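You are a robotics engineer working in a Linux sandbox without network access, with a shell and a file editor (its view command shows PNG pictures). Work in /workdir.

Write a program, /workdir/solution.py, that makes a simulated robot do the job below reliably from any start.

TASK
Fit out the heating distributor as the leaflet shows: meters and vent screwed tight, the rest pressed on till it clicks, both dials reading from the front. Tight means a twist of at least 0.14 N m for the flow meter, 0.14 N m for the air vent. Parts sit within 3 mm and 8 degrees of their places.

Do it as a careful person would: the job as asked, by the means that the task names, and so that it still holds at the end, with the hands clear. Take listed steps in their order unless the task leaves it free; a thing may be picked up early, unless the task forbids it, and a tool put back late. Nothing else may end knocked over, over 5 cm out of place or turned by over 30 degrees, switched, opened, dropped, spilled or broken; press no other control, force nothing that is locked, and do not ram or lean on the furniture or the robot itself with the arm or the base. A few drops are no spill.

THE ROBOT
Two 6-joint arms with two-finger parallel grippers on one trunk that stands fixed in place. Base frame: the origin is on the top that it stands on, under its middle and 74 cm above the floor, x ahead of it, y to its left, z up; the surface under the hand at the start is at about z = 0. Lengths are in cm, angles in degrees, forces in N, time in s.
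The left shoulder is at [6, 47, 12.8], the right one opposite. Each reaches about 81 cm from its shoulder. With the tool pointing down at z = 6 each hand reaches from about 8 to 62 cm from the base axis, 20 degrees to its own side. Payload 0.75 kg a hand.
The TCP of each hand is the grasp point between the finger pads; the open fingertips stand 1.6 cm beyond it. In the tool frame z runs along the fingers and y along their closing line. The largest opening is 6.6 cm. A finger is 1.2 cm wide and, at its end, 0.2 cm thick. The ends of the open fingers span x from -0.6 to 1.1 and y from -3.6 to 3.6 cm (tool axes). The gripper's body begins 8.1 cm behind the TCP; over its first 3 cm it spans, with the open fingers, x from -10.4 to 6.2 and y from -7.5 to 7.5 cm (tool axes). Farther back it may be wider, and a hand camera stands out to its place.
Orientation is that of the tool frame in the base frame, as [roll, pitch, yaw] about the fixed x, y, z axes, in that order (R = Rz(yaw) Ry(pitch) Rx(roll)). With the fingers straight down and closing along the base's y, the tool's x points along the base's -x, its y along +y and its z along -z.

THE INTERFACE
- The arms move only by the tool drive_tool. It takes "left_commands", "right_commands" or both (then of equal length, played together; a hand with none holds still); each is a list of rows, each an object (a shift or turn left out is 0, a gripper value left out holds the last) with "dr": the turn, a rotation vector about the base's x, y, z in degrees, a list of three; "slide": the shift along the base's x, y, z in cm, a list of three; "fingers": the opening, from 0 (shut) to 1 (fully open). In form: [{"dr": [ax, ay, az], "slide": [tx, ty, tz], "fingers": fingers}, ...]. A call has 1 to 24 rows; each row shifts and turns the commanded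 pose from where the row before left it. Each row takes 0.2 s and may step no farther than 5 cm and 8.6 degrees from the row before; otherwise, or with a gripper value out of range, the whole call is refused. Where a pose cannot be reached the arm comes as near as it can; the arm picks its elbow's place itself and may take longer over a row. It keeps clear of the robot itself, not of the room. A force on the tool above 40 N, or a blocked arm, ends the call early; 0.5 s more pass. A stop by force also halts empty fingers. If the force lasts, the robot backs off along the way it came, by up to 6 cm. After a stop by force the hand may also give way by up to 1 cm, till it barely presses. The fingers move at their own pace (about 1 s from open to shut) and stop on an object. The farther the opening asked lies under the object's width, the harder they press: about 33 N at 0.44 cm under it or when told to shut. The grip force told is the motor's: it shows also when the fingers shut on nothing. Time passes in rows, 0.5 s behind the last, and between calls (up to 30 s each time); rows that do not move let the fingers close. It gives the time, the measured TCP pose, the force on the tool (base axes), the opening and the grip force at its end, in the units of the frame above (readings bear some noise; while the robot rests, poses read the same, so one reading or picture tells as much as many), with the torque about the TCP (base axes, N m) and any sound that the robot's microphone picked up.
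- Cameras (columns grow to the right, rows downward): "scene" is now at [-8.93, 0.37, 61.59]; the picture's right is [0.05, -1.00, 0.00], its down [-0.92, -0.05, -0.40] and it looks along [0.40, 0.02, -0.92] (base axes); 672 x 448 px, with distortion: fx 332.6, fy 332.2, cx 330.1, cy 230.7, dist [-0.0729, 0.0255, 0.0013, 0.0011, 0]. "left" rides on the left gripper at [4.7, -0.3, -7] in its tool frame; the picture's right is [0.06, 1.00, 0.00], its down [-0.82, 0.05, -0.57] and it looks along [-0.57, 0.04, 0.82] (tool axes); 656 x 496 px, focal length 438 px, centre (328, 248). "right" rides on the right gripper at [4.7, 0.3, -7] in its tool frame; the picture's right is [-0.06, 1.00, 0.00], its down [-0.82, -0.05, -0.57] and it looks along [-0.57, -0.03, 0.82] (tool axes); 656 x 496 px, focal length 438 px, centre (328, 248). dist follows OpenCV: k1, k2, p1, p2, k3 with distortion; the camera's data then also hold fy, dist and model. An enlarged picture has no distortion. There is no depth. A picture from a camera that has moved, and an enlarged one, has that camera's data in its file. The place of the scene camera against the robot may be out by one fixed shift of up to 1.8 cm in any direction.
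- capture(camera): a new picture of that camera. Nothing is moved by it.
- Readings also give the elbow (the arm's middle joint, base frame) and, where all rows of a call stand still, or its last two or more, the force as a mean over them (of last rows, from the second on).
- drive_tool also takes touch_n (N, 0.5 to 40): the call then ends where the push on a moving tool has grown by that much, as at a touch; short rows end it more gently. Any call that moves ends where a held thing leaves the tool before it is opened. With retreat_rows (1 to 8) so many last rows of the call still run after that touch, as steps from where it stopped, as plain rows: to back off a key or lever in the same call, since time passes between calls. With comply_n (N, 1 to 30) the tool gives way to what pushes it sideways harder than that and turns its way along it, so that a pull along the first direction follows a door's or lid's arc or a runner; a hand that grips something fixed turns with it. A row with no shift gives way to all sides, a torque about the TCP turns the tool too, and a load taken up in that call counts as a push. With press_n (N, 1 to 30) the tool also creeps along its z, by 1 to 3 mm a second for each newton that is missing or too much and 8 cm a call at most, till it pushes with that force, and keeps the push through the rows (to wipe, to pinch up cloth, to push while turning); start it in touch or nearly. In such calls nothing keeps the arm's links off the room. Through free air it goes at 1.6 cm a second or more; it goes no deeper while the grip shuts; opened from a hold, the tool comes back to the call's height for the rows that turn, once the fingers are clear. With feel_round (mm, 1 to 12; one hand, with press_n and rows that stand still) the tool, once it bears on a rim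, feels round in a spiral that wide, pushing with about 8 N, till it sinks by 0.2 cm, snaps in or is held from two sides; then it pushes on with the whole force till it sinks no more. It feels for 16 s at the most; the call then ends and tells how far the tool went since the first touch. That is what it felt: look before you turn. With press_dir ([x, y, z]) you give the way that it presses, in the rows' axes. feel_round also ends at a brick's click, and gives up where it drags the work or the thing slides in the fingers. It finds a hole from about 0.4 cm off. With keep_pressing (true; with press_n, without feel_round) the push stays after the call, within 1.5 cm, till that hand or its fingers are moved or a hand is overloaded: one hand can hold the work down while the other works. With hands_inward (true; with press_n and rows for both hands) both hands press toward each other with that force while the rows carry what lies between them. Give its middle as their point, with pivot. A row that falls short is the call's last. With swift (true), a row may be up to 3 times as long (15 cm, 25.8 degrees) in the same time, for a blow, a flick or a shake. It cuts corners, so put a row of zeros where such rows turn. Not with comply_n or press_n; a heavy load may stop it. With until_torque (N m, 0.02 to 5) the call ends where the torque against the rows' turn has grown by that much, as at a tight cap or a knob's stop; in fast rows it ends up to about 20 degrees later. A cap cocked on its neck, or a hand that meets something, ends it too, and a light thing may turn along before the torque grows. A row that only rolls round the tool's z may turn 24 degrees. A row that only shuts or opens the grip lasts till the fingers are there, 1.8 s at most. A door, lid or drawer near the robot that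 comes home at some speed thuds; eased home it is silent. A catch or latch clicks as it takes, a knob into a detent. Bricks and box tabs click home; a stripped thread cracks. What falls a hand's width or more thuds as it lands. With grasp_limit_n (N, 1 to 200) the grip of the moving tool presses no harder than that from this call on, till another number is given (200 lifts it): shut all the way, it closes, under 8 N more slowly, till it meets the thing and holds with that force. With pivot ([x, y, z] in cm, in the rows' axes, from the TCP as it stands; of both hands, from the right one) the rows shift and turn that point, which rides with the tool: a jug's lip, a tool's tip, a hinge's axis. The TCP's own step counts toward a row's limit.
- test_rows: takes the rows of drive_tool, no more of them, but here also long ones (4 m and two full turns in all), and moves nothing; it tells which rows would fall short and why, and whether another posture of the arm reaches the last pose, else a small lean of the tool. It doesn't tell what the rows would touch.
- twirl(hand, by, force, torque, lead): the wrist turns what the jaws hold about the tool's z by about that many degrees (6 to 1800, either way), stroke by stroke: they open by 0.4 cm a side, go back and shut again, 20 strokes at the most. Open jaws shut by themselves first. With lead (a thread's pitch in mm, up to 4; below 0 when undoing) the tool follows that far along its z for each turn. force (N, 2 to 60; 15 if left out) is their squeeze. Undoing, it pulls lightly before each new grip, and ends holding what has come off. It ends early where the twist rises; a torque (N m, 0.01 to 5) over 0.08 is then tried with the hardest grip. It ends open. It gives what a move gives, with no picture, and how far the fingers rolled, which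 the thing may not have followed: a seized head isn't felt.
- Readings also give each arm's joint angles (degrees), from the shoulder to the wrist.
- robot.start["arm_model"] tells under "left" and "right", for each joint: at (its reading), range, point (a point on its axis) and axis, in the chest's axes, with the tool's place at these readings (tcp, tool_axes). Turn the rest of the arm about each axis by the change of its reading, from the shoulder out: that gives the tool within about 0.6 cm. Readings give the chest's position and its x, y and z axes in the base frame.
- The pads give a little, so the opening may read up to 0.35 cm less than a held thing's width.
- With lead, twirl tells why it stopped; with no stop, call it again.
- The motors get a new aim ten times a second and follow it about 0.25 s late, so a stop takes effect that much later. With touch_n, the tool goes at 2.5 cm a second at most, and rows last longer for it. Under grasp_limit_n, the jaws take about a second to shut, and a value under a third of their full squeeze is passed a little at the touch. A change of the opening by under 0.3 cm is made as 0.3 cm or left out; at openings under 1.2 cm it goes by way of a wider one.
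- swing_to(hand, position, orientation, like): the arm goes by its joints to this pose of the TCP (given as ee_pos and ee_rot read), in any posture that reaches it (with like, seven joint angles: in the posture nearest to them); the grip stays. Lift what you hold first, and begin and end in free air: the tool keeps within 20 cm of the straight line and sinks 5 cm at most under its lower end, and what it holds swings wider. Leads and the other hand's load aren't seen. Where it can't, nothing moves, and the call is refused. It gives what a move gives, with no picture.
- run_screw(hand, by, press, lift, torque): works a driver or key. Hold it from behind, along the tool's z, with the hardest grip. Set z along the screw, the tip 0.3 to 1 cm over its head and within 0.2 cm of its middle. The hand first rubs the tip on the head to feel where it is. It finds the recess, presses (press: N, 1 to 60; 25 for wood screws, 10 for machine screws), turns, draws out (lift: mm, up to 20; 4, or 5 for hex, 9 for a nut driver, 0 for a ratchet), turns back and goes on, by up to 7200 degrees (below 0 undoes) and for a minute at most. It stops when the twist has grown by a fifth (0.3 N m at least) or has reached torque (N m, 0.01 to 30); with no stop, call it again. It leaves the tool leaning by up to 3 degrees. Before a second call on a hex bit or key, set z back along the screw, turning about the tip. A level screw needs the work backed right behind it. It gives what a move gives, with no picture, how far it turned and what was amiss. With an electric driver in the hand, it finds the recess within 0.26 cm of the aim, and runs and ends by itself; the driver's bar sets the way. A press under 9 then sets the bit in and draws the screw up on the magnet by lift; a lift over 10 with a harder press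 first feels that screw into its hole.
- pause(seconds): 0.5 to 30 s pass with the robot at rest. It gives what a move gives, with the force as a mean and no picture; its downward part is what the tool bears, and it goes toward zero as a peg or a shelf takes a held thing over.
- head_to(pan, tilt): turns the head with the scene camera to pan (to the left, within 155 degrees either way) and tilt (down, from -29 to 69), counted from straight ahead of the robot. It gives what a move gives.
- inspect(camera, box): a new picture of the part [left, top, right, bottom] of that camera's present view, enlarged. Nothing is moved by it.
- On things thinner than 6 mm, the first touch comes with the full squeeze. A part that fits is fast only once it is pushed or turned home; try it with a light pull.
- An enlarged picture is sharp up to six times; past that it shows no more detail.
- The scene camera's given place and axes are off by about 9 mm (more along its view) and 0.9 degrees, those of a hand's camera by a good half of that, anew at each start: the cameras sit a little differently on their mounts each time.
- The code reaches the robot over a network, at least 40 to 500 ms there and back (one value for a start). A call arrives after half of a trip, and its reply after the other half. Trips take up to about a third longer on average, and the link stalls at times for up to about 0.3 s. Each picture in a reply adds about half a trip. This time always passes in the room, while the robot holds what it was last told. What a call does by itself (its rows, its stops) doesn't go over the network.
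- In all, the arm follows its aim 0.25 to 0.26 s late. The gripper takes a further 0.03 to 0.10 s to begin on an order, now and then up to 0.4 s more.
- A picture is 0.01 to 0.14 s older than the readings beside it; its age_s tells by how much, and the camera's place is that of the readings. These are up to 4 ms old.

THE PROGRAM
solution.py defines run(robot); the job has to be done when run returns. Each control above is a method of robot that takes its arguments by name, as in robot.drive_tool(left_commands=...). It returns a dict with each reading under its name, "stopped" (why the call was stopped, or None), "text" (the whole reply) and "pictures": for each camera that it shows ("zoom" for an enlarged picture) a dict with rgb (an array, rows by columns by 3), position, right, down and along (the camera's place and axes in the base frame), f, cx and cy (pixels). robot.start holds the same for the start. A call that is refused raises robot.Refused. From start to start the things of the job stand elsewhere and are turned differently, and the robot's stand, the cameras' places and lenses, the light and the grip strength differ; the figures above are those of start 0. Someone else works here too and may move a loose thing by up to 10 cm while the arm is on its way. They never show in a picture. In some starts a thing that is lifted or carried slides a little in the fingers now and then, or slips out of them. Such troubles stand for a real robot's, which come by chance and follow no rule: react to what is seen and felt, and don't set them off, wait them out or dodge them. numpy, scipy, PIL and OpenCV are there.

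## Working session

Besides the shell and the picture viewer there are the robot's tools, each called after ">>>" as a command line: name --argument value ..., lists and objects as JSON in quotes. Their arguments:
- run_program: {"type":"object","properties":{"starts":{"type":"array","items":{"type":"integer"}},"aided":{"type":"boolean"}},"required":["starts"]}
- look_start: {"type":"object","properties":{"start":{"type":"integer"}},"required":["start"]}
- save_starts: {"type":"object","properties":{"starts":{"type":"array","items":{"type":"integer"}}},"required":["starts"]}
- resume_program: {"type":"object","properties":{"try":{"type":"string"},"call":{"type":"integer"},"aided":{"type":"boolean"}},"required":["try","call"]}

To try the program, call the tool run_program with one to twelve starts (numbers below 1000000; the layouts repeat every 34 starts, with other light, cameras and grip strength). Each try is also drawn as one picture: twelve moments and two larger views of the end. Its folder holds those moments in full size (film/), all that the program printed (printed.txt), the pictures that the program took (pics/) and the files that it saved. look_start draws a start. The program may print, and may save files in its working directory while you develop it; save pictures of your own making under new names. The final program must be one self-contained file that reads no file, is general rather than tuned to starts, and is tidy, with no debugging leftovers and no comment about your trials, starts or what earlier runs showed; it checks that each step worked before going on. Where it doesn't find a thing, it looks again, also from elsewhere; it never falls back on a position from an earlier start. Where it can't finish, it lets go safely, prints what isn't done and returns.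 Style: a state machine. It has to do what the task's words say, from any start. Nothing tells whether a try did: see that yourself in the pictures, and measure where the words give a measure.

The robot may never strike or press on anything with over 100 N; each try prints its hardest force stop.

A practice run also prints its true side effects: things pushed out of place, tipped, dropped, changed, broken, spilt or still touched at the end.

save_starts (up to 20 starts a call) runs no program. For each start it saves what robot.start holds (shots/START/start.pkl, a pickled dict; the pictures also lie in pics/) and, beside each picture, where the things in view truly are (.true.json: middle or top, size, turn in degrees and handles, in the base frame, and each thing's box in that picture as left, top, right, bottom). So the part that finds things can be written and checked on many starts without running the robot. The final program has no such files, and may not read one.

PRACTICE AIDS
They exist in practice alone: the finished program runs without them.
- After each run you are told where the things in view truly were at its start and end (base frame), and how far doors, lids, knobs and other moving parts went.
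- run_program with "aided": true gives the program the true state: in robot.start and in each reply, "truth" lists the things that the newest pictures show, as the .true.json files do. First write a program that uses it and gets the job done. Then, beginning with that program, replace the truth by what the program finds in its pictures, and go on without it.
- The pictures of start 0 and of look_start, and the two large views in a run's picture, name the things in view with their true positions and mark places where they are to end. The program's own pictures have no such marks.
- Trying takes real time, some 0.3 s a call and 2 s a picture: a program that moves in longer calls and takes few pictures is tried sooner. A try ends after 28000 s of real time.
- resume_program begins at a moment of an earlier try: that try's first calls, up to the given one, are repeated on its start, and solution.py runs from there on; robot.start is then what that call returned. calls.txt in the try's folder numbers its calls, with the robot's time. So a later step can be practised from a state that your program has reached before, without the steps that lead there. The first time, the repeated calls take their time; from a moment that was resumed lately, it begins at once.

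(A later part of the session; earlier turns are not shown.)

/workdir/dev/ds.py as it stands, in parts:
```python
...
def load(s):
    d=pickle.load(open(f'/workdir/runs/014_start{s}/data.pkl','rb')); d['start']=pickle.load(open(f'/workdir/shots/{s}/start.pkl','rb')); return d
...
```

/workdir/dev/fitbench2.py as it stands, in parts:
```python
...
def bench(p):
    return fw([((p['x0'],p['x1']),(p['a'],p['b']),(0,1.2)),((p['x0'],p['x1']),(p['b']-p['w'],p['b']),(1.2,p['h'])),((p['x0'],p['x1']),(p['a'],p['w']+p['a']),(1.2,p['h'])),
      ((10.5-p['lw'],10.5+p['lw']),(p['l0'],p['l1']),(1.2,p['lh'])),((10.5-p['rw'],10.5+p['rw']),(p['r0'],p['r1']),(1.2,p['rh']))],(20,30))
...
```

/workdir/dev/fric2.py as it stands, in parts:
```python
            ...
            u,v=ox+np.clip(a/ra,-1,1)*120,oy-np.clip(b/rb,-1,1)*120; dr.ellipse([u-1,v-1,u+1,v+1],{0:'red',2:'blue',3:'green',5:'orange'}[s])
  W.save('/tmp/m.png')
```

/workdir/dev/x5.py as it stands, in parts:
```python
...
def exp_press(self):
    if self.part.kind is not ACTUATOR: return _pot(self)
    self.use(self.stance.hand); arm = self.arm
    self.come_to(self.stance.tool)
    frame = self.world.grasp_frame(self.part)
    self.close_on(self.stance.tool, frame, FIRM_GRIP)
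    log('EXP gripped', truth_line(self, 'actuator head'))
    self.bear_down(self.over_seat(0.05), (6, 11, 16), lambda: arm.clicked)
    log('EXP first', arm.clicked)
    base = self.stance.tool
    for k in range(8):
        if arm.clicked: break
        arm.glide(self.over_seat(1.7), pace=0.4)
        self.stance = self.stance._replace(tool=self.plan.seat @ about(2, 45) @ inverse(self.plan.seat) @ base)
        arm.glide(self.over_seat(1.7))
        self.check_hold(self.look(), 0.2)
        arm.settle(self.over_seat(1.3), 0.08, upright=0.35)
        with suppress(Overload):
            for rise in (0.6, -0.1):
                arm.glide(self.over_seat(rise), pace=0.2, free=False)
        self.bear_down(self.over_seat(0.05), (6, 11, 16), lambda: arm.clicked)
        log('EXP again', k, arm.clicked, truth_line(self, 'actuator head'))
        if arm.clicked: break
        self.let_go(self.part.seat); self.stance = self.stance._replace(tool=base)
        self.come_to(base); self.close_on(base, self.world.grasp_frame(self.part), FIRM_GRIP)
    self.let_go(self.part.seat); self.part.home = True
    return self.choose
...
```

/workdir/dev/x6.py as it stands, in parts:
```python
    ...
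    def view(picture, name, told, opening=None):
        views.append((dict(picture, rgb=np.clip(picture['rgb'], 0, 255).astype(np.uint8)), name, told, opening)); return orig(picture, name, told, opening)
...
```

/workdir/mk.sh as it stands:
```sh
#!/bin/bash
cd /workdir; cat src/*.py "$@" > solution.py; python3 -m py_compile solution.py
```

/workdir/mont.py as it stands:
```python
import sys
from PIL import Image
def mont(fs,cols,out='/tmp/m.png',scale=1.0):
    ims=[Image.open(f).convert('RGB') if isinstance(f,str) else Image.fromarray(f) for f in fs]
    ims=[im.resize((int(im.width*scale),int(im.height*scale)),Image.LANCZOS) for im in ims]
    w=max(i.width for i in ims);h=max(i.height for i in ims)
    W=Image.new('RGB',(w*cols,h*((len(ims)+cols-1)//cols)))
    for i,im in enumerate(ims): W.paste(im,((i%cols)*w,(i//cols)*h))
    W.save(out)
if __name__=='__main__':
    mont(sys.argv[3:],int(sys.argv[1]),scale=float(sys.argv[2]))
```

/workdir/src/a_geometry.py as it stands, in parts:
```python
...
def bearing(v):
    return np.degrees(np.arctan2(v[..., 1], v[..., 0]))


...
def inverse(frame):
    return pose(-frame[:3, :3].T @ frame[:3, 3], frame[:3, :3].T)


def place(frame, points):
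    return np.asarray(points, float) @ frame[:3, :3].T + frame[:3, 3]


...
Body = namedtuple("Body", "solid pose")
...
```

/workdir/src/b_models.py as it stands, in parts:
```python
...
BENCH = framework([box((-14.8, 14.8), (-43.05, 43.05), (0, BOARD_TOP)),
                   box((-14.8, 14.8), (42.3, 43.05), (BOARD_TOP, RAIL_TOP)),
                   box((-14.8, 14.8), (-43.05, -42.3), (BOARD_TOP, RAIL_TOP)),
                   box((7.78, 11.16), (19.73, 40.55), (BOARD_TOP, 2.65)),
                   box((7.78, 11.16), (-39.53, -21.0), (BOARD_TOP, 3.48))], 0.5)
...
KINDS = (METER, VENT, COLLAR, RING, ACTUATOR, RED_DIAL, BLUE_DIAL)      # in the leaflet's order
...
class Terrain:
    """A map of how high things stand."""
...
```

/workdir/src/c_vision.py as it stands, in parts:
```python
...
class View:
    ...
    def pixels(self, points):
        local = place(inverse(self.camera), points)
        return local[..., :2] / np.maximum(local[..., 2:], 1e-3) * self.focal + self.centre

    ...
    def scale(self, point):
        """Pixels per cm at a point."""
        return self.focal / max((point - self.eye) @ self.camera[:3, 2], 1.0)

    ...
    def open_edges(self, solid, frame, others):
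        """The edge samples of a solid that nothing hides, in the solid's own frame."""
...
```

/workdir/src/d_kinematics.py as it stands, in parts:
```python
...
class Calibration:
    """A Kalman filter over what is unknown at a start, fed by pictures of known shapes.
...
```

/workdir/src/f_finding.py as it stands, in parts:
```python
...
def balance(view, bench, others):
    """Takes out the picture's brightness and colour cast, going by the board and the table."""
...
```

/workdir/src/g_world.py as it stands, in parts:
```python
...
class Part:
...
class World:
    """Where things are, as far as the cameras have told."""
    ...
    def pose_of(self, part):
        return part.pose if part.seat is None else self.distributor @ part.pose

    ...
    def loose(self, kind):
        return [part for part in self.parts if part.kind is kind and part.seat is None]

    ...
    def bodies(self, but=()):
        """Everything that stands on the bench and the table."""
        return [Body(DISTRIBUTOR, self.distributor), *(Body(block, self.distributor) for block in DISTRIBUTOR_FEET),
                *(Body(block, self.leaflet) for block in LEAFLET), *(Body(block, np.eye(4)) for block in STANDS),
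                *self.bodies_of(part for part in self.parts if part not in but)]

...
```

```bash
cd /workdir && sed -n 290,530p src/i_job.py
```

```text
    def approach(self):
        """Hovers over the part and looks at it from near by."""
        for _ in range(3):
            self.use(self.stance.hand)
            self.travel(backed_off(self.stance.tool, STAND_OFF), self.stance.opening)
            view = self.look()
            if not self.world.spot(view, self.part, ROUGHLY, afresh=True):
                return self.lost
            self.world.check_neighbours(view, self.part)
            self.stance = self.plan.best_pick(self.part, self.arms)
            if np.isinf(self.stance.cost):
                break
            if self.stance.hand == self.arm.hand and self.arm.miss(backed_off(self.stance.tool, STAND_OFF)) < 2:
                return self.pick
        raise Mishap(f"no way to take hold of this {self.part.kind.name}")

    def lost(self):
        self.world.forget(self.part)
        self.part = None
        self.setbacks[self.task] += 0.7
        self.survey()
        return self.choose

    def pick(self):
        arm, world, part = self.arm, self.world, self.part
        before = world.grasp_frame(part)
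        arm.glide(backed_off(self.stance.tool, STAND_OFF - 1), backed_off(self.stance.tool, 3),
                  opening=self.stance.opening)
        if not world.spot(self.look(), part, NEARLY):
            raise Mishap(f"the {part.kind.name} isn't where it was")
        frame, grip = world.grasp_frame(part), part.kind.grip.height * Z
        change = pose(place(frame, grip), turn_between(before[:3, 2], frame[:3, 2])) @ pose(-place(before, grip))
        if part.seat is None:
            self.close_on(change @ self.stance.tool, frame, FIRM_GRIP)
        else:
            self.draw_off(change @ self.stance.tool, frame)
        arm.glide(shifted(arm.tool, max(3, part.kind.entry - 1) * Z), pace=0.5)
        self.check_hold(self.look(), 0.2)
        return self.carry

    def carry(self):
        """Brings the held part over its seat, or over a place on the table to take it anew from."""
        kind = self.part.kind
        for attempt in range(4):
            stance, is_seat = self.plan.best_drop(self.part, self.arm, self.grasp, self.task in self.open_tasks())
            if np.isinf(stance.cost):
                return self.put_away
            self.stance, over = stance, shifted(stance.tool, Z * (kind.entry + 1.5 if is_seat else 2.5))
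            if attempt and self.arm.miss(over) < 1.5:
                return self.perch if is_seat else self.set_down
            self.travel(over)
            self.check_hold(self.look(), 0.35)
        return self.put_away

    def put_away(self):
        """Brings a part that can't go on as it is held over some bare place."""
        self.setbacks[self.task] += 1
        self.stance = self.plan.any_drop(self.part, self.arm, self.grasp)
        self.travel(shifted(self.stance.tool, 2.5 * Z))
        return self.set_down

    def set_down(self):
        goal = self.stance.tool
        self.arm.glide(shifted(goal, 0.6 * Z))
        self.arm.settle(shifted(goal, 0.5 * Z), 0.2, 2)
        self.arm.glide(shifted(goal, -0.2 * Z), pace=0.2, free=False)
        self.setbacks[self.task] += 0.6
        return self.choose if self.world.spot(self.let_go(), self.part, ROUGHLY, afresh=True) else self.lost

    def perch(self):
        """Lowers the held part into its seat, lifting it and aiming again if it lands on the rim."""
        arm, kind = self.arm, self.part.kind
        if self.offset()[2] > kind.entry:
            arm.settle(self.over_seat(kind.entry + 0.6), 0.25, upright=0.4)
        for aside in PECKS:
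            arm.glide(shifted(self.over_seat(kind.mouth + 0.45), aside))
            self.check_hold(self.look(), 0.15)
            if arm.clicks < 0:
                raise Mishap(f"something has popped off under the {kind.name}")
            arm.settle(shifted(self.over_seat(kind.mouth + 0.3), aside), 0.08, upright=0.35)
            with suppress(Overload):
                arm.glide(shifted(self.over_seat(kind.mouth - 0.65), aside), pace=0.2, free=False)
                if self.offset()[2] < kind.mouth - (0.05 if kind.tread else 0.2):
                    arm.glide(self.over_seat(kind.perch - 0.55), pace=0.2, free=False)
                    self.bear_down(self.over_seat(kind.perch - 0.3), (2, 4, 7, 11) if kind.tread else (2, 4),
                                   lambda: self.offset()[2] < kind.perch)
            if self.offset()[2] < kind.perch:
                break
        else:
            raise Mishap(f"the {kind.name} doesn't go into its seat")
        if arm.clicked and kind.tread or self.plan.finishing[arm.hand][nearest_lean(self.grasp)] < self.plan.regrasp:
            return self.press
        return self.choose if self.check_seated(self.let_go(self.plan.index)) else self.lost

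    def press(self):
        """Pushes the held part straight down until it clicks, as hard as the grip allows."""
        arm = self.arm
        self.bear_down(self.over_seat(0.05), (6, 11, 16, 19), lambda: arm.clicked or self.offset()[2] < -0.25)
        if self.offset()[2] > self.part.kind.mouth:
            raise Mishap(f"the {self.part.kind.name} has come out of its seat")
        return self.pressed(self.let_go(self.plan.index))

    def press_on_top(self):
        """Pushes a part that rests in its seat home with the fingertips."""
        part, kind = self.part, self.part.kind
        self.use(self.stance.hand)
        arm = self.arm
        if not self.come_to(shifted(on_top(kind, self.plan.seat, self.stance.tool), rise_of(part) * Z)):
            return self.lost if part.seat is not None else self.choose
        goal = on_top(kind, self.plan.seat, self.stance.tool)
        over = shifted(goal, (max(rise_of(part), 0) + 0.5) * Z)
        arm.glide(shifted(over, 0.5 * Z), opening=2 * kind.tread[0])
        arm.settle(over, 0.12, upright=0.4)
        arm.glide(shifted(goal, -0.2 * Z), pace=0.2, free=False)
        self.bear_down(goal, range(12, 33 if part.seat in part.refused else 25, 4), lambda: arm.clicked)
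        if not arm.clicked:
            part.balked, part.refused = True, (*part.refused, part.seat)
        arm.glide(shifted(arm.tool, Z), backed_off(goal, STAND_OFF), pace=0.5)
        arm.fingers(self.stance.opening)
        part.pose[2, 3] -= rise_of(part)
        return self.pressed(self.look())

    def pressed(self, view):
        """A part is home if it has clicked and isn't seen to stand proud."""
        part, seen = self.part, self.check_seated(view)
        part.home = self.arm.clicked and part.seat is not None and rise_of(part) < 0.45
        if not part.home:
            self.setbacks[self.task] += 1.5
        return self.choose if seen or part.home else self.lost

    def turn(self):
        """Prepares to turn a part that rests in its seat."""
        hand, grasp, spins, opening = self.plan.best_stroke(self.part)
        self.use(hand)
        self.stroke = grasp, spins
        self.stance = Stance(0, hand, self.world.grasp_frame(self.part) @ about(2, spins[0]) @ grasp, opening)
        return self.screw if self.part.kind in THREADED else self.face

    def screw(self):
        """Screws the part in stroke by stroke, until the fingers slip on it at a tight twist."""
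        arm, part, (grasp, spins) = self.arm, self.part, self.stroke
        if not self.come_to(self.stance.tool):
            return self.lost if part.seat is not None else self.choose
        rise, tight = np.clip(rise_of(part), 0, part.kind.perch), 0
        while tight < 2:
            if part.turned > 2.5 * THREAD:
                part.turned = 0
                raise Mishap(f"the {part.kind.name} doesn't get tight")
            frame, spin = self.plan.seat @ pose(Z * rise), spins[0]
            self.close_on(frame @ about(2, spin) @ grasp, frame, SCREW_GRIP + 4 * (part.turned > 1.4 * THREAD))
            held = about(2, -spin) @ inverse(frame) @ arm.tool
            while spin > spins[-1] and tight < 2:
                step = min(12 if tight else 30 if part.turned > THREAD - 130 else 80, spin - spins[-1])
                self.sweep(self.plan.seat @ pose(Z * (rise - 0.1)), held, spin, spin - step, LEAD, free=False)
                spin, rise, part.turned = spin - step, max(rise - LEAD * step, 0), part.turned + step
                tight = tight + 1 if arm.torque[2] > TIGHT else 0
            if tight < 2:
                self.grasp = None
                arm.fingers(self.stance.opening)
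                self.sweep(self.plan.seat @ pose(Z * rise), grasp, spin, spins[0])
                self.look()
        self.check_seated(self.let_go(part.seat))
        part.home = part.seat is not None and rise_of(part) < 0.3
        if not part.home:
            raise Mishap(f"the {part.kind.name} is tight but not home")
        return self.choose

    def face(self):
        """Turns a dial in its socket until it reads from the front, and keeps hold of it."""
        arm, part, (grasp, spins) = self.arm, self.part, self.stroke
        middle, half = spins.mean(), np.ptp(spins) / 2
        spin = middle
        for _ in range(6):
            view = self.come_to(self.world.grasp_frame(part) @ about(2, spin) @ grasp)
            if not view:
                return self.lost if part.seat is not None else self.choose
            wrong = self.misturn(view)
            if wrong is None:
                spin = middle + half * (0.6 if spin <= middle else -0.6)
                continue
            step = np.clip(wrong, -2 * half, 2 * half)
            start = np.clip(middle - step / 2, middle - half, middle + half)
            frame = self.world.grasp_frame(part)
            self.sweep(frame, backed_off(grasp, STAND_OFF - 2), spin, start)
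            self.close_on(frame @ about(2, start) @ grasp, frame, FIRM_GRIP)
            held, spin = about(2, -start) @ inverse(frame) @ arm.tool, start + step
            self.sweep(frame, held, start, spin, free=False)
            part.pose = inverse(self.world.distributor) @ arm.tool @ inverse(self.grasp)
            wrong = self.misturn(self.look())
            if wrong is not None and abs(wrong) < 12:
                self.stance = self.stance._replace(tool=frame @ about(2, spin + wrong) @ held)
                return self.press
            self.let_go(part.seat)
        raise Mishap(f"the {part.kind.name} can't be turned to the front")

    def recover(self):
        """Gets the hand clear after a mishap, and takes stock."""
        arm, part = self.arm, self.part
        if self.grasp is not None and self.holds_part():
            frame = arm.tool @ inverse(self.grasp)
            seat, rise = self.world.seat_at(part.kind, frame)
            if rise < (part.kind.mouth if part.balked else part.kind.perch):
                view = self.let_go(seat)
                return self.pressed(view) if part.kind.tread else self.choose
            part.pose, part.seat, part.balked = frame, None, False
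            arm.glide(shifted(arm.tool, Z * max(1, part.kind.entry + 1 - rise)), pace=0.5)
            self.check_hold(self.look(), 0.5)
            return self.carry if self.setbacks[self.task] % 4 < 3 else self.put_away
        dropped = self.grasp is not None and part.seat is None
        self.grasp = None
        if part in self.world.parts:
            arm.fingers(max(arm.opening, 2 * part.kind.radius + 0.8))
            arm.glide(backed_off(arm.tool, 4), pace=0.5)
        return self.lost if dropped else self.choose

    def finish(self):
        """Sets down what is still held and takes both hands clear."""
        if self.grasp is not None and self.holds_part():
            if self.part.seat is None:
                self.put_away()
                self.arm.glide(self.stance.tool, pace=0.2, free=False)
            self.let_go(self.part.seat)
        self.park()
        return self.report

    def report(self):
        undone = [f"{kind.name} {index + 1}" for kind in KINDS for index in range(len(kind.seats))
                  if not self.world.is_home(kind, index)]
        print("Not done: " + ", ".join(undone) if undone else "The distributor is fitted out.")


def run(robot):
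    Job(robot).run()
```

```bash
cd /workdir && cat dev/hook.py dev/x6.py dev/t_plan.py dev/ed.py; cat L S; sed -n 95,191p src/d_kinematics.py
```

```text
# ======== dev hook
import os, sys, time, traceback, resource
np.set_printoptions(precision=2, suppress=True, linewidth=200)
LOG = open('log.txt', 'w')
def log(*a): print(*a, file=LOG, flush=True)
class Spy:
    def __init__(s, r): s.r = r; s.start = r.start; s.Refused = r.Refused; s.n = 0; s.t = 0; s.truth = r.start.get('truth'); s.last = r.start; s.said = ''
    def __getattr__(s, name):
        def call(**k):
            x = getattr(s.r, name)(**k); s.n += 1; s.t = x.get('time_s', s.t); s.truth = x.get('truth', s.truth)
            if 'left_width' in x: s.last = x
            extra = [l for l in x['text'].split('\n') if l.strip() and not l.startswith(('left_', 'right_', 'time_s', 'chest', 'head pan', 'stops so far', 'left joints', 'right joints'))]
            extra = [l for l in extra if 'joints allow a turn' not in l]
            if extra and (name == 'drive_tool' or x.get('heard')): log('  #%d' % s.n, name, '|'.join(extra)[:300])
            return x
        return call
J = [None]
def rel_truth(kind, p):
    R = J[0].robot
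    if not R.truth: return ''
    D = [t for t in R.truth if t['name'] == 'heating distributor'][0]; G = J[0].calibration.site(DISTRIBUTOR) @ inverse(pose([*D['centre'][:2], 0]) @ about(2, D['yaw']))
    L = [t for t in R.truth if t['name'] == kind.name and length(place(G, t['centre']) - p) < 2]
    return ' TRUE %s tilt %s yaw %s z %s' % (place(G, L[0]['centre']) - p, L[0]['tilt'], L[0]['yaw'], L[0]['foot_top_z']) if L else ''
def draw(v, solid, T, img, col, others=()):
    P, _ = v.open_edges(solid, T, others)
    for u in v.pixels(place(T, P))[::2]: cv2.circle(img, (int(u[0] * 16), int(u[1] * 16)), 10, col, -1, cv2.LINE_AA, 4)
def snap(view, tag):
    W = J[0].world; img = np.clip(view.rgb / max(1, view.gain[1]) if view.source[0] == 'scene' else view.rgb, 0, 255).astype(np.uint8)
    if view.source[0] == 'scene':
        for p in W.parts: draw(view, p.kind.solid, W.pose_of(p), img, (0, 255, 0))
    else:
        p = J[0].part
        if p: draw(view, p.kind.solid, W.pose_of(p), img, (0, 255, 0), W.occluders([p]))
    cv2.putText(img, '%d %s' % (J[0].robot.n, tag), (5, 22), 0, 0.7, (255, 255, 0), 2); cv2.imwrite('v%04d.jpg' % J[0].robot.n, img[..., ::-1], [cv2.IMWRITE_JPEG_QUALITY, 80])
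def wrap_(cls, name, after=None, before=None):
    f = getattr(cls, name)
    @functools.wraps(f)
    def g(self, *a, **k):
        c = before(self, *a, **k) if before else None
        r = f(self, *a, **k)
        if after: after(self, r, c, *a, **k)
        return r
    setattr(cls, name, g)
def head(name):
    def b(j, *a):
        p = j.part; s = j.stance
        log('%s #%d t%.0f cpu%.0f' % (name.upper(), j.robot.n, j.robot.t, time.process_time()), j.task and (j.task[0].name, j.task[1]), j.arm.hand, 'sb%.1f' % j.setbacks[j.task],
            *(['at', j.world.middle_of(p), 'tilt %.0f' % angle(j.world.pose_of(p)[:3, 2], Z), 'cost %.1f' % s.cost, s.hand, 'slant %.0f' % angle(s.tool[:3, 2], -Z), 'open %.1f' % s.opening, 'elbow %.0f' % joints_for(s.hand, s.tool)[2]] if p and s and s.tool is not None and p in j.world.parts and name in ('approach', 'pick', 'perch', 'set_down', 'press_on_top') else []))
    return b
for n in 'draw_off get_bearings choose search approach lost pick carry put_away set_down perch press turn screw face recover finish inspect_work press_on_top nudge try_pull'.split():
    if hasattr(Job, n): wrap_(Job, n, before=head(n))
LAST = [None]
_judged = judged
def judged(*a, **k):
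    LAST[0] = r = _judged(*a, **k); return r
def sq(s): return 'sup %.2f agr %.2f shr %.2f' % (s.support, s.agreement, s.share) if s else '-'
def a_spot(W, r, c, view, part, *a, **k):
    if part is J[0].part:
        f = W.pose_of(part); log('   spot #%d' % J[0].robot.n, r, sq(LAST[0]), 'moved', W.middle_of(part) - c[0], '%.0f' % angle(f[:3, 2], c[1]), 'tilt %.0f' % angle(f[:3, 2], Z), *(['seat', part.pose[:3, 3] - part.kind.seats[part.seat]] if part.seat is not None else []), rel_truth(part.kind, W.middle_of(part))); snap(view, 'spot %s' % r)
wrap_(World, 'spot', a_spot, lambda W, view, part, *a, **k: (W.middle_of(part), W.pose_of(part)[:3, 2]))
def a_prep(W, r, c, view):
    d = twist_to(c, W.distributor)
    if r and (length(d[:3]) > 0.15 or r.support < 0.6): log('   D', '%.2f' % r.support, r.count, d)
    if not r and length(J[0].arm.tool[:3, 3] - W.distributor[:3, 3]) < 22 and J[0].arm.tool[2, 3] > 10: log('   D none')
wrap_(World, 'prepare', a_prep, lambda W, view: W.distributor)
def a_surv(W, r, c, view, kinds=KINDS, **k):
    if view.source[0] == 'scene' or len(W.parts) != c: log('   survey', view.source[0], [len(W.loose(k)) for k in ALL], 'missing', [W.missing(k) for k in ALL]); snap(view, 'survey')
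wrap_(World, 'survey', a_surv, lambda W, *a, **k: len(W.parts))
def a_hold(j, r, c, view, slack):
    a, b = inverse(c), inverse(j.grasp); m = j.part.kind.grip.height * Z
    log('   hold #%d' % j.robot.n, r, sq(LAST[0]), 'moved', place(b, m) - place(a, m), 'turn %.1f' % angle(a[:3, 2], b[:3, 2]), 'grip', place(b, m), 'w %.2f' % j.arm.opening, rel_truth(j.part.kind, j.world.middle_of(j.part))); snap(view, 'hold %s' % r)
wrap_(Job, 'check_hold', a_hold, lambda j, *a: j.grasp)
def armstate(a):
    r = J[0].robot.last; return 'F %s T %s w %.2f/%.0f' % (r[a.hand + '_force'], r[a.hand + '_torque'], a.opening, r[a.hand + '_gripper_force'])
def seatstate(j):
    T = inverse(j.plan.seat) @ j.arm.tool @ inverse(j.grasp); return 'rel %s %s' % (T[:3, 3], np.degrees(T[:2, 2]))
wrap_(Arm, 'glide', lambda a, r, c, *g, **k: k.get('free') is False and log('   down #%d' % J[0].robot.n, twist_to(g[-1], a.tool)[:3], seatstate(J[0]) if J[0].grasp is not None and length(J[0].offset()) < 4 else '', armstate(a)))
wrap_(Arm, 'push', lambda a, r, c, goal, force, point: log('   push', force[2], seatstate(J[0]) if J[0].grasp is not None else twist_to(goal, a.tool), armstate(a)))
wrap_(Arm, 'fingers', lambda a, r, c, o, **k: o == 0 and log('   shut #%d' % J[0].robot.n, 'tool moved', twist_to(c, a.tool)[:3], armstate(a)), lambda a, *x, **k: a.tool)
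wrap_(Arm, 'settle', lambda a, r, c, goal, tol, *x, **k: tol < 0.5 and log('   settle', J[0].robot.n - c, twist_to(a.tool, goal)[:3]), lambda *x, **k: J[0].robot.n)
wrap_(Job, 'sweep', lambda j, r, c, frame, grasp, start, end, *a, **k: j.grasp is not None and log('   sweep %.0f>%.0f' % (start, end), 'turned %.0f' % j.part.turned, 'off', twist_to(frame @ about(2, end) @ grasp, j.arm.tool)[:3], armstate(j.arm)))
wrap_(Job, 'misturn', lambda j, r, c, view: (log('   misturn', r), snap(view, 'misturn %s' % r)))
wrap_(Job, 'after', before=lambda j, state, m: log('MISHAP #%d' % j.robot.n, state.__name__, m))
LAGS = []
wrap_(Arm, 'follow', lambda a, r, c, path, *x, **k: k.get('free', True) and LAGS.append((a.hand, path[-1], a.joints, c)), lambda a, *x, **k: a.joints)
ALL = KINDS
def run(robot):
    import pickle, glob
    cfg = {}; exec(open('/workdir/dev/cfg.py').read(), globals(), cfg)
    start = next((int(f.split('/')[-2]) for f in glob.glob('/workdir/shots/*/start.pkl') if cfg['ONLY'].get(int(f.split('/')[-2])) and pickle.load(open(f, 'rb'))['pictures']['scene']['f'] == robot.start['pictures']['scene']['f']), None)
    J[0] = job = Job(Spy(robot))
    if start is not None:
        keep = cfg['ONLY'][start]
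        for k in ALL:
            for i in range(len(k.seats)):
                if k not in keep and (k, i) not in keep: job.setbacks[k, i] = 99
    try: job.run()
    except Exception: log(traceback.format_exc()); print('CRASH', traceback.format_exc()[-400:])
    log('END #%d t%.0f cpu%.0f mem%d' % (job.robot.n, job.robot.t, time.process_time(), resource.getrusage(resource.RUSAGE_SELF).ru_maxrss / 1024), job.calibration.state)
    pickle.dump(LAGS, open('lags.pkl', 'wb'))


def freeze(W):
    return dict(state=W.calibration.state.copy(), spread=W.calibration.spread.copy(), nominal=W.calibration.nominal, leaflet=W.leaflet, distributor=W.distributor, bench=W.bench,
                parts=[(p.kind.name, p.pose, p.trust, p.seat, p.home) for p in W.parts])
def run(robot):
    import pickle
    J[0] = job = Job(Spy(robot)); views = []
    orig = job.calibration.view
    def view(picture, name, told, opening=None):
        views.append((dict(picture, rgb=np.clip(picture['rgb'], 0, 255).astype(np.uint8)), name, told, opening)); return orig(picture, name, told, opening)
    job.calibration.view = view
    job.get_bearings()
    pickle.dump(dict(world=freeze(job.world), views=views, truth=robot.start.get('truth')), open('world.pkl', 'wb'))
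    print([len(job.world.loose(k)) for k in KINDS])
    if abs(job.world.distributor[1, 3] - 5.9) < 0.5 and abs(wrap(bearing(job.world.distributor[:3, 0]) - 139)) < 5:
        arm = job.arm; p = next(iter(flat_spots(job.world.terrain(), job.world.ground, 4)))
        goal = pose(p + Z * FINGERTIP) @ about(2, 40) @ POINTING_DOWN
        job.travel(shifted(goal, 2 * Z), 1.5)
        drive = robot.drive_tool
        for rep in range(3):
            arm.glide(shifted(goal, 0.5 * Z)); arm.glide(shifted(goal, -0.2 * Z), pace=0.2, free=False)
            for f in range(20 + rep, 48, 3):
                with suppress(Overload): arm.push(goal, -f * Z, p)
                r = job.robot.last; log('T', r['time_s'], r['stopped'], {k: v for k, v in r.items() if not k.startswith(('left', 'right', 'text', 'pictures', 'truth', 'chest', 'head'))}, [l for l in r['text'].split('\n') if not l.startswith(('left_', 'right_', 'chest'))])
            arm.glide(shifted(goal, 4 * Z)); log('UP', twist_to(shifted(goal, 4 * Z), arm.tool)); arm.settle(shifted(goal, 4 * Z), 0.2, 8)
        job.park()
from ds import *
class FA:
    def __init__(s,h): s.hand=h; s.joints=joints_for(h,PARKED[h])
def world_of(s):
    d,cal,v,hv=quick(s); W=World(cal); W.learn_sites(v); W.find_leaflet(v); W.survey(v); return W
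def lean_of(frame,tool): return LEANS[nearest_lean(inverse(frame)@tool)]
if __name__=='__main__':
  for s in [int(a) for a in sys.argv[1:]] or STARTS:
    W=world_of(s); arms={h:FA(h) for h in HANDS}; out=[]; t0=time.time(); n=0
    for kind in KINDS:
        supply=SHOULDER["left" if sum(p.pose[1,3] for p in W.loose(kind))>0 else "right"]
        for i in sorted(range(len(kind.seats)),key=lambda i:-length(W.seat(kind,i)[:3,3]-supply)):
            txt=kind.name.split()[-1][:3]+':'
            for step in range(5):
                if not W.loose(kind): txt+='none'; break
                P=Plan(W,kind,i); n+=1; st,part=min([(P.best_pick(p,arms),p) for p in W.loose(kind)],key=lambda c:c[0].cost)
                if np.isinf(st.cost): txt+='INF(%s tilt %d)'%(W.middle_of(part)[:2].round(),angle(part.pose[:3,2],Z)); W.parts.remove(part); break
                g=squared_up(inverse(W.grasp_frame(part))@st.tool); d,seat=P.best_drop(part,arms[st.hand],g)
                txt+='%s%d[%d/%d]'%(st.hand[0].upper(),round(st.cost),angle(st.tool[:3,2],-Z),angle(d.tool[:3,2],-Z) if d.tool is not None else -1)
                if np.isinf(d.cost): txt+='NODROP'; W.parts.remove(part); break
                if seat:
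                    W.parts.remove(part); h=min(HANDS,key=lambda h:P.driving[h].min()); l=LEANS[P.driving[h].argmin()]
                    txt+='!' if P.finishing[st.hand][nearest_lean(g)]<P.regrasp else h[0]+('%d'%l if l else '')
                    if kind in TURNED: txt+='(%d)'%np.ptp(P.best_stroke(None)[2])
                    break
                part.pose=tidied(kind,d.tool@inverse(g)); txt+='>' if part.pose[2,2]>0.9 else '~'
            W.parts.append(Part(kind,pose(kind.seats[i]),seat=i,home=True)); out.append(txt)
    print(s,'%.0fs/%d'%(time.time()-t0,n),' '.join(out))
def sub(f, a, b, n=1):
    f = '/workdir/' + f
    s = open(f).read(); assert s.count(a) >= 1, (f, a); assert n != 1 or s.count(a) == 1, (f, a, s.count(a)); open(f, 'w').write(s.replace(a, b))
def between(f, a, z, b):
    """replace from the start of a up to (not including) z"""
    f = '/workdir/' + f
    s = open(f).read(); assert s.count(a) == 1, (f, a, s.count(a)); i = s.index(a); j = s.index(z, i + len(a)); open(f, 'w').write(s[:i] + b + s[j:])
#!/bin/bash
# L run start [from_call to_call]
f=/workdir/runs/$(printf %03d $1)_start$2/log.txt
sed -E "s/(left|right) joints allow a turn[^]]*\]\|?//; /drive_tool $/d; s/ +/ /g; s/\[ /[/g; s/ \]/]/g; s/: the force on the tool passed its limit//; s/\(the readings are.*//" $f | awk -v a=${3:-0} -v b=${4:-99999} '{ if (match($0,/#[0-9]+/)) n=substr($0,RSTART+1,RLENGTH-1)+0; if (n>=a && n<=b) print }' | cut -c1-${W:-200}
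#!/bin/bash
# S run start [from to]: states and events only
W=${W:-130} /workdir/L $@ | grep -E "^[A-Z]|heard|stopped|False|survey" | grep -vE "^(CHOOSE|TURN|PICK)" | sed -E "s/ cpu[0-9]+//; s/ open [0-9.]+//"

    def __init__(self, start):
        joints, mount = [0.7, 0.7, 0.8, 2.2, 2.2, 2.5], [0.5] * 3 + [0.35] * 3
        self.state = np.zeros(36)
        self.spread = np.diag(np.square(joints * 2 + mount * 2 + [1.2] * 3 + [0.7] * 3 + [2.0] * 6))
        self.nominal = {hand: inverse(read_pose(start, hand)) @ camera_pose(start["pictures"][hand])
                        for hand in HANDS}

    def offsets(self, hand):
        return self.state[self.OFFSETS[hand]]

    def mount(self, hand, state=None):
        return nudged(self.nominal[hand], (self.state if state is None else state)[self.MOUNT[hand]])

    def camera(self, name, told, state=None):
        """A camera's true pose from its arm's read joints or, for the scene camera, its told pose."""
        state = self.state if state is None else state
        if name == "scene":
            return told @ nudged(np.eye(4), state[self.MOUNT[name]])
        return tool_at(name, told + state[self.OFFSETS[name]]) @ self.mount(name, state)

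    def site(self, solid, state=None):
        x, y, yaw = (self.state if state is None else state)[self.SITE[solid]]
        return pose((x, y, 0)) @ about(2, yaw)

    def set_site(self, solid, frame, doubt):
        index = self.SITE[solid]
        self.state[index] = *frame[:2, 3], bearing(frame[:3, 0])
        self.spread[index] = self.spread[:, index] = 0
        self.loosen(solid, doubt)

    def loosen(self, solid, doubt):
        """Allows for a solid having shifted by about this much."""
        self.spread[self.SITE[solid], self.SITE[solid]] += np.diag(np.square([doubt, doubt, 2 * doubt]))

    def slopes(self, predict, state):
        base = predict(state)
        turns = np.array([predict(state + step) for step in np.eye(len(state)) * 1e-4])
        spin = Rotation.from_matrix(turns[:, :3, :3] @ base[:3, :3].T).as_rotvec(degrees=True)
        return base, np.c_[turns[:, :3, 3] - base[:3, 3], spin].T / 1e-4

    def observe(self, view, solid, predict, noise, others=(), least=0.55, start=None):
        """Fits a solid whose apparent pose depends on the state, and learns from the fit."""
        expected, slopes = self.slopes(predict, self.state)
        prior = np.linalg.inv(4 * (slopes @ self.spread @ slopes.T + noise))
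        fit = view.locate(solid, expected, prior, others, start)
        if fit.count < 45 or fit.support < least + 0.1 * (fit.count < 100):
            return None
        noise = noise + np.linalg.inv(fit.information + 1e-3 * np.eye(6))
        state = self.state
        for _ in range(3):
            surprise = twist_to(expected, fit.pose) + slopes @ (state - self.state)
            weight = np.linalg.inv(slopes @ self.spread @ slopes.T + noise)
            gain = self.spread @ slopes.T @ weight
            state, shrink = self.state + gain @ surprise, gain @ slopes
            if np.abs(gain @ surprise).max() < 0.2:
                break
            expected, slopes = self.slopes(predict, state)
        if surprise @ weight @ surprise > (200 if fit.support > 0.68 and fit.count > 500 else 40):
            return None
        self.state, self.spread = state, self.spread - shrink @ self.spread
        self.spread = (self.spread + self.spread.T) / 2
        return fit

    def see(self, view, solid, others=()):
        """Learns from the distributor or the bench in a view, and gives its pose as that view has it."""
        camera = view.camera
        to_origin = lever(self.site(solid)[:3, 3] - view.at_height(view.centre, PORT_TOP))
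        fit = self.observe(view, solid,
                           lambda state: camera @ inverse(self.camera(*view.source, state)) @ self.site(solid, state),
                           to_origin @ self.NOISE[solid] @ to_origin.T, others)
        view.camera = self.camera(*view.source)
        return fit and fit._replace(pose=view.camera @ inverse(camera) @ fit.pose)

    def view(self, picture, name, told, opening=None):
        view = View(picture, self.camera(name, told), (name, told))
        if name != "scene":
            view.riders = finger_bodies(inverse(self.mount(name)), opening)
        return view

    def see_fingers(self, picture, hand):
        """Learns the camera's place on the hand from the edges of the dark, open fingers."""
        view = View(picture, self.mount(hand))
        points, tangents = OPEN_FINGER_EDGES.points[::9], OPEN_FINGER_EDGES.tangents[::9]
        pixels, normals, _ = view.outline(np.eye(4), points, tangents)
        normals *= np.where(view.bare(view.eye + view.rays(pixels + 40 * normals), finger_bodies(np.eye(4), FULL_OPENING)),
                            1, -1)[:, None]
        slopes = np.dstack(np.gradient(cv2.GaussianBlur(view.tone.mean(2), (0, 0), 4), axis=(1, 0)))
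        slopes = np.pad(slopes / (length(slopes)[..., None] + 0.03), ((1, 1), (1, 1), (0, 0)))
        shifts = np.array(list(itertools.product(np.arange(-2.1, 2.11, 0.12), repeat=3)))
        pixels = np.clip(view.pixels(points + shifts[:, None]) + 1.5, 0, view.size + 1).astype(int)
        best = shifts[np.sum(slopes[pixels[..., 1], pixels[..., 0]] * normals, (1, 2)).argmax()]
        start = view.refine(OPEN_FINGER_EDGES, pose(best), certainty([0.3] * 6), widths=(8, 6, 4, 2)).pose
        return self.observe(view, OPEN_FINGER_EDGES, lambda state: view.camera @ inverse(self.mount(hand, state)),
                            np.diag(np.square([0.02, 0.02, 0.04, 0.2, 0.2, 0.2])), least=0.8, start=start)
```

```bash
cd /workdir && grep -E "^\S+ +(T |UP )|T [0-9]|UP " runs/022_start4/log.txt | cut -c1-260 | head -40; ls runs | tail -30; du -sh runs; df -h /workdir | tail -1
```

```text
T 47.3 None {'stopped': None, 'time_s': 47.3} ['time_s: 47.3', "right joints allow a turn about the tool's z of: [140.0, -200.0]", 'head pan, tilt: [0.0, 62.1]']
T 48.1 None {'stopped': None, 'time_s': 48.1} ['time_s: 48.1', "right joints allow a turn about the tool's z of: [140.0, -200.0]", 'head pan, tilt: [0.0, 62.1]']
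T 48.8 None {'stopped': None, 'time_s': 48.8} ['time_s: 48.8', "right joints allow a turn about the tool's z of: [140.0, -200.0]", 'head pan, tilt: [0.0, 62.1]']
T 49.7 stopped in row 1 (right hand): the force on the tool passed its limit at 40 N (the readings are from after the stop); the commanded pose is now the measured one {'stopped': 'stopped in row 1 (right hand): the force on the tool passed its limit at 40 N (
T 50.7 None {'stopped': None, 'time_s': 50.7, 'stops so far': '1, the hardest at 40 N'} ['time_s: 50.7', "right joints allow a turn about the tool's z of: [140.0, -200.0]", 'head pan, tilt: [0.0, 62.1]', 'stops so far: 1, the hardest at 40 N']
T 51.6 stopped in row 1 (right hand): the force on the tool passed its limit at 40 N (the readings are from after the stop); the commanded pose is now the measured one {'stopped': 'stopped in row 1 (right hand): the force on the tool passed its limit at 40 N (
T 53.4 stopped in row 2 (right hand): the force on the tool passed its limit at 40 N (the readings are from after the stop); the commanded pose is now the measured one {'stopped': 'stopped in row 2 (right hand): the force on the tool passed its limit at 40 N (
T 54.3 None {'stopped': None, 'time_s': 54.3, 'stops so far': '3, the hardest at 40 N'} ['time_s: 54.3', "right joints allow a turn about the tool's z of: [140.0, -200.0]", 'head pan, tilt: [0.0, 62.1]', 'stops so far: 3, the hardest at 40 N']
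T 55.0 None {'stopped': None, 'time_s': 55.0, 'stops so far': '3, the hardest at 40 N'} ['time_s: 55.0', "right joints allow a turn about the tool's z of: [140.0, -200.0]", 'head pan, tilt: [0.0, 62.1]', 'stops so far: 3, the hardest at 40 N']
T 56.1 stopped in row 1 (right hand): the force on the tool passed its limit at 43 N (the readings are from after the stop); the commanded pose is now the measured one {'stopped': 'stopped in row 1 (right hand): the force on the tool passed its limit at 43 N (
UP [ 0.07  0.35  0.83  1.4  -0.46 -0.19]
T 62.0 None {'stopped': None, 'time_s': 62.0, 'stops so far': '4, the hardest at 43 N'} ['time_s: 62.0', "right joints allow a turn about the tool's z of: [140.0, -200.0]", 'head pan, tilt: [0.0, 62.1]', 'stops so far: 4, the hardest at 43 N']
T 62.7 None {'stopped': None, 'time_s': 62.7, 'stops so far': '4, the hardest at 43 N'} ['time_s: 62.7', "right joints allow a turn about the tool's z of: [140.0, -200.0]", 'head pan, tilt: [0.0, 62.1]', 'stops so far: 4, the hardest at 43 N']
T 63.5 None {'stopped': None, 'time_s': 63.5, 'stops so far': '4, the hardest at 43 N'} ['time_s: 63.5', "right joints allow a turn about the tool's z of: [140.0, -200.0]", 'head pan, tilt: [0.0, 62.1]', 'stops so far: 4, the hardest at 43 N']
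T 64.3 stopped in row 1 (right hand): the force on the tool passed its limit at 40 N (the readings are from after the stop); the commanded pose is now the measured one {'stopped': 'stopped in row 1 (right hand): the force on the tool passed its limit at 40 N (
T 65.3 None {'stopped': None, 'time_s': 65.3, 'stops so far': '5, the hardest at 43 N'} ['time_s: 65.3', "right joints allow a turn about the tool's z of: [140.0, -200.0]", 'head pan, tilt: [0.0, 62.1]', 'stops so far: 5, the hardest at 43 N']
T 66.0 None {'stopped': None, 'time_s': 66.0, 'stops so far': '5, the hardest at 43 N'} ['time_s: 66.0', "right joints allow a turn about the tool's z of: [140.0, -200.0]", 'head pan, tilt: [0.0, 62.1]', 'stops so far: 5, the hardest at 43 N']
T 67.2 stopped in row 1 (right hand): the force on the tool passed its limit at 40 N (the readings are from after the stop); the commanded pose is now the measured one {'stopped': 'stopped in row 1 (right hand): the force on the tool passed its limit at 40 N (
T 68.4 stopped in row 2 (right hand): the force on the tool passed its limit at 44 N (the readings are from after the stop); the commanded pose is now the measured one {'stopped': 'stopped in row 2 (right hand): the force on the tool passed its limit at 44 N (
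T 69.8 stopped in row 2 (right hand): the force on the tool passed its limit at 43 N (the readings are from after the stop); the commanded pose is now the measured one {'stopped': 'stopped in row 2 (right hand): the force on the tool passed its limit at 43 N (
UP [ 0.09  0.38  0.89  1.4  -0.31 -0.01]
T 75.1 None {'stopped': None, 'time_s': 75.1, 'stops so far': '8, the hardest at 44 N'} ['time_s: 75.1', "right joints allow a turn about the tool's z of: [140.0, -200.0]", 'head pan, tilt: [0.0, 62.1]', 'stops so far: 8, the hardest at 44 N']
T 75.8 None {'stopped': None, 'time_s': 75.8, 'stops so far': '8, the hardest at 44 N'} ['time_s: 75.8', "right joints allow a turn about the tool's z of: [140.0, -200.0]", 'head pan, tilt: [0.0, 62.1]', 'stops so far: 8, the hardest at 44 N']
T 76.6 None {'stopped': None, 'time_s': 76.6, 'stops so far': '8, the hardest at 44 N'} ['time_s: 76.6', "right joints allow a turn about the tool's z of: [140.0, -200.0]", 'head pan, tilt: [0.0, 62.1]', 'stops so far: 8, the hardest at 44 N']
T 77.6 stopped in row 1 (right hand): the force on the tool passed its limit at 42 N (the readings are from after the stop); the commanded pose is now the measured one {'stopped': 'stopped in row 1 (right hand): the force on the tool passed its limit at 42 N (
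T 78.9 stopped in row 2 (right hand): the force on the tool passed its limit at 40 N (the readings are from after the stop); the commanded pose is now the measured one {'stopped': 'stopped in row 2 (right hand): the force on the tool passed its limit at 40 N (
T 79.9 None {'stopped': None, 'time_s': 79.9, 'stops so far': '10, the hardest at 44 N'} ['time_s: 79.9', "right joints allow a turn about the tool's z of: [140.0, -200.0]", 'head pan, tilt: [0.0, 62.1]', 'stops so far: 10, the hardest at 44 N']
T 80.7 stopped in row 1 (right hand): the force on the tool passed its limit at 41 N (the readings are from after the stop); the commanded pose is now the measured one {'stopped': 'stopped in row 1 (right hand): the force on the tool passed its limit at 41 N (
T 82.0 stopped in row 2 (right hand): the force on the tool passed its limit at 44 N (the readings are from after the stop); the commanded pose is now the measured one {'stopped': 'stopped in row 2 (right hand): the force on the tool passed its limit at 44 N (
T 83.2 stopped in row 2 (right hand): the force on the tool passed its limit at 44 N (the readings are from after the stop); the commanded pose is now the measured one {'stopped': 'stopped in row 2 (right hand): the force on the tool passed its limit at 44 N (
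UP [ 0.09  0.42  0.86  1.1  -0.43  0.18]
017_start4
017_start6
018_start0
018_start2
018_start6
019_start0
019_start13
019_start2
019_start3
019_start6
020_start0
020_start13
020_start2
020_start3
020_start6
021_start1
021_start2
021_start3
021_start4
021_start5
021_start6
021_start7
021_start8
022_start0
022_start1
022_start10
022_start12
022_start4
022_start5
022_start8
3.1G	runs
/dev/vda        252G  4.6G   77G   6% /
```

```bash
cd /workdir && cat dev/ds.py; cat > dev/w22.py <<'E'
from ds import *
import pickle
def load22(s, run=22):
    d=pickle.load(open('/workdir/runs/%03d_start%d/world.pkl'%(run,s),'rb')); w=d['world']
    cal=Calibration.__new__(Calibration); cal.state=w['state'].copy(); cal.spread=w['spread'].copy(); cal.nominal=w['nominal']
    W=World(cal); W.leaflet=w['leaflet']; W.distributor=w['distributor']; W.bench=w['bench']
    W.ground=Terrain([Body(b,W.bench) for b in BENCH.blocks])
    for n,p,t,seat,home in w['parts']: W.parts.append(Part([k for k in KINDS if k.name==n][0],p,t,seat,home))
    views=[cal.view(*v) for v in d['views']]
    for v in views: balance(v,W.bench,W.bodies())
    return W,views,d['truth']
def draw(v, solid, T, img, col, others=()):
    P, _ = v.open_edges(solid, T, others)
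    for u in v.pixels(place(T, P))[::2]: cv2.circle(img, (int(u[0] * 16), int(u[1] * 16)), 10, col, -1, cv2.LINE_AA, 4)
def crop(v,p,r,scale=3,W=None):
    img=np.clip(v.rgb/v.gain,0,255).astype(np.uint8).copy()
    if W:
        for q in W.parts: draw(v,q.kind.solid,W.pose_of(q),img,(0,255,0))
    c=v.pixels(np.array(p,float)); h=int(r*v.scale(np.array(p,float)))
    out=cv2.getRectSubPix(img,(2*h,2*h),(float(c[0]),float(c[1])))
    return cv2.resize(out,(int(2*r*scale*10),)*2,interpolation=cv2.INTER_CUBIC)[...,::-1]
if __name__=='__main__':
    ims=[]
    for s in (0,1,4,5,8,10,12):
        W,views,truth=load22(s)
        a=[t for t in truth if t['name']=='actuator head'][0]
        print(s,[len(W.loose(k)) for k in KINDS],a['centre'],a['tilt'],a['yaw'],'leaflet',W.leaflet[:2,3].round(1),bearing(W.leaflet[:3,0]).round(1),'bench',W.bench[:2,3].round(1),bearing(W.bench[:3,0]).round(1), 'a1 in leaflet',place(inverse(W.leaflet),a['centre']).round(1))
        im=crop(views[0],a['centre'],9,2,W); cv2.putText(im,str(s),(5,22),0,0.8,(0,255,255),2); ims.append(im)
    ims.append(0*ims[0]); cv2.imwrite('/tmp/m.png',np.vstack([np.hstack(ims[:4]),np.hstack(ims[4:])]))
E
./mk.sh && cd dev && python3 w22.py
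```

```text
from lib import *
STARTS=[0,2,3,4,6,7,9,11,13,14,15,16]
def load(s):
    d=pickle.load(open(f'/workdir/runs/014_start{s}/data.pkl','rb')); d['start']=pickle.load(open(f'/workdir/shots/{s}/start.pkl','rb')); return d
def fixed(cal):
    B=cal.site(BENCH); D=cal.site(DISTRIBUTOR)
    return [Body(DISTRIBUTOR,D),*(Body(b,D) for b in DISTRIBUTOR_FEET),*(Body(b,cal.leaf) for b in LEAFLET if hasattr(cal,'leaf')),*(Body(b,np.eye(4)) for b in STANDS)]
def calibrated(s,bench=True):
    d=load(s); cal=Calibration(d['start']); sup=[]
    for h,i in zip(HANDS,(0,7)): f=cal.see_fingers(d['hand'][i],h); sup.append('F%d'%(f.support*100 if f else 0))
    v=cal.view(mosaic(d['plain'],d['scene']),'scene',camera_pose(d['plain']))
    balance(v,pose([32,0,0]),[])
    B,sb=find_site(v,BENCH_MARKS,np.arange(-30,31,1.5)); cal.set_site(BENCH,B,2); balance(v,B,[])
    D,sd=find_site(v,DISTRIBUTOR_MARKS,np.arange(0,360,3)); cal.set_site(DISTRIBUTOR,D,2); sup.append('%.2f %.2f'%(sb,sd))
    mk=lambda p:cal.view(p,p['hand'],p['read'],p['w'])
    for w in [v]+d['hand']+[v]:
        w=w if w is v else mk(w); w.camera=cal.camera(*w.source)
        f=cal.see(w,DISTRIBUTOR); g=(bench or w is v) and cal.see(w,BENCH,[Body(DISTRIBUTOR,cal.site(DISTRIBUTOR))]); sup.append('%d/%d'%(f.support*100 if f else 0,g.support*100 if g else 0))
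    return d,cal,v,[mk(p) for p in d['hand']],' '.join(sup)
def quick(s):
    import os
    f=f'/tmp/cal{s}.pkl'
    if not os.path.exists(f):
        d,cal,v,hv,sup=calibrated(s); pickle.dump((cal.state,cal.spread),open(f,'wb'))
    d=load(s); cal=Calibration(d['start']); cal.state,cal.spread=pickle.load(open(f,'rb'))
    v=cal.view(mosaic(d['plain'],d['scene']),'scene',camera_pose(d['plain'])); hv=[cal.view(p,p['hand'],p['read'],p['w']) for p in d['hand']]
    for w in [v]+hv: balance(w,cal.site(BENCH),fixed(cal))
    cal.leaf,sc=find_site(v,LEAFLET_MARKS,cal.state[35]+np.arange(-3,3.1,1)); cal.ls=(round(sc,2),place(inverse(cal.site(BENCH)),cal.leaf[:3,3])[:2])
    return d,cal,v,hv
def u8(v): v.rgb=np.clip(v.rgb/max(1,v.gain[1]),0,255).astype(np.uint8); return v
COL=dict(zip(KINDS,[(0,255,0),(0,255,255),(255,255,0),(255,0,255),(0,160,0),(0,255,255),(255,128,0)]))Traceback (most recent call last):
  File "/workdir/dev/w22.py", line 26, in <module>
    a=[t for t in truth if t['name']=='actuator head'][0]
                  ^^^^^
TypeError: 'NoneType' object is not iterable
```

```bash
cd /workdir && ls shots; ls shots/1 shots/1/pics; python3 -c "
import json;d=json.load(open('shots/1/pics/000_scene.true.json'));print(type(d), (d if isinstance(d,list) else list(d.items()))[-2:])" | cut -c1-900; cat dev/lib.py
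```

```text
0
1
10
11
12
13
14
15
16
2
3
4
5
6
7
8
9
shots/1:
pics
start.pkl

shots/1/pics:
000_left.json
000_left.png
000_left.true.json
000_right.json
000_right.png
000_right.true.json
000_scene.json
000_scene.png
000_scene.true.json
<class 'dict'> [('time_s', 0.0), ('things', [{'name': 'heating distributor', 'centre': [31.5, 5.6, 5.5], 'size': [32.8, 14.4, 8.6], 'yaw': -90.0, 'tilt': 0, 'foot_top_z': [1.2, 9.8], 'box': [227, 234, 397, 312]}, {'name': 'flow meter', 'centre': [42.0, 43.5, 4.8], 'size': [2.4, 2.4, 6.8], 'yaw': -90.0, 'tilt': 0, 'foot_top_z': [1.4, 8.2], 'box': [146, 213, 162, 234]}, {'name': 'flow meter', 'centre': [42.0, 37.9, 4.8], 'size': [2.4, 2.4, 6.8], 'yaw': -90.0, 'tilt': 0, 'foot_top_z': [1.4, 8.2], 'box': [169, 214, 185, 235]}, {'name': 'flow meter', 'centre': [42.0, 32.3, 4.8], 'size': [2.4, 2.4, 6.8], 'yaw': -90.0, 'tilt': 0, 'foot_top_z': [1.4, 8.2], 'box': [194, 214, 208, 236]}, {'name': 'flow meter', 'centre': [42.0, 26.7, 4.8], 'size': [2.4, 2.4, 6.8], 'yaw': -90.0, 'tilt': 0, 'foot_top_z': [1.4, 8.2], 'box': [218, 216, 232, 237]}, {'name': 'air vent', 'centre': [42.0, -32.2, 5.2], 'siz
import sys,glob,pickle,time,json
sys.path.insert(0,'/workdir')
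for _f in sorted(glob.glob('/workdir/src/*.py')): exec(compile(open(_f).read(),_f,'exec'))
from mont import mont
np.set_printoptions(precision=2,suppress=True,linewidth=170)
def draw(v,solid,T,others=(),img=None,scale=1,col=(0,255,0)):
    P,_=v.open_edges(solid,T,others); uv=v.pixels(place(T,P))
    if img is None: img=cv2.resize(v.rgb,None,fx=scale,fy=scale,interpolation=cv2.INTER_CUBIC)
    for u in (uv+0.5)*scale-0.5: cv2.circle(img,(int(u[0]*16),int(u[1]*16)),12,col,-1,cv2.LINE_AA,4)
    return img
def oldview(cal,pic):
    if pic['cam']=='scene': told=camera_pose(pic); return View(pic,cal.camera('scene',told)),told
    h=pic['hand']; q=joints_for(h,pose(pic['tp'],pic['tR']))
    return View(pic,cal.camera(h,q),finger_bodies(tool_at(h,q+cal.offsets(h)),pic['w'])),q
def bundle(make,p,free,items,widths,reg=1.0):
    """items: [view,pose,prior,expected,others]"""
    for sg in widths:
        S=make(p); Ss=[make({**p,k:p[k]+1e-7}) for k in free]
        A=np.eye(len(free))*reg; b=np.zeros(len(free)); scs=[]
        for it in items:
            v,T,prior,T0,oth=it; f=v.refine(S,T0,prior,oth,T,(sg,sg)); T=it[1]=f.pose; scs.append(f.support)
            if f.count<20: continue
            eye=place(inverse(T),v.eye); P,D=S.edges(eye); ok=v.shows(place(T,P),oth)&(S.depth(eye,unit(P-eye))>length(P-eye)-0.25)
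            uv,nn,J=v.outline(T,P[ok],D[ok]); off,w=v.steps_across(uv,nn,int(2.5*sg+2))
            e=w*np.exp(-0.5*(off/sg)**2); tot=e.sum(1); tgt=(e*off).sum(1)/(tot+1e-9); W=tot/(tot+0.3)/6/sg**2; K=[]
            for s2 in Ss:
                P2=s2.edges(eye)[0]
                K.append(((v.pixels(place(T,P2[ok]))-uv)*nn).sum(1)/1e-7 if len(P2)==len(P) else np.zeros(ok.sum()))
            K=np.clip(np.array(K).T,-500,500); H=(J.T*W)@J+prior; C=(K.T*W)@J
            A+=(K.T*W)@K-C@np.linalg.solve(H,C.T); b+=(K.T*W)@tgt-C@np.linalg.solve(H,(J.T*W)@tgt-prior@twist_to(T0,T))
        for k,x in zip(free,np.linalg.solve(A,b)): p[k]+=1.2*x
    return np.mean(scs)
```

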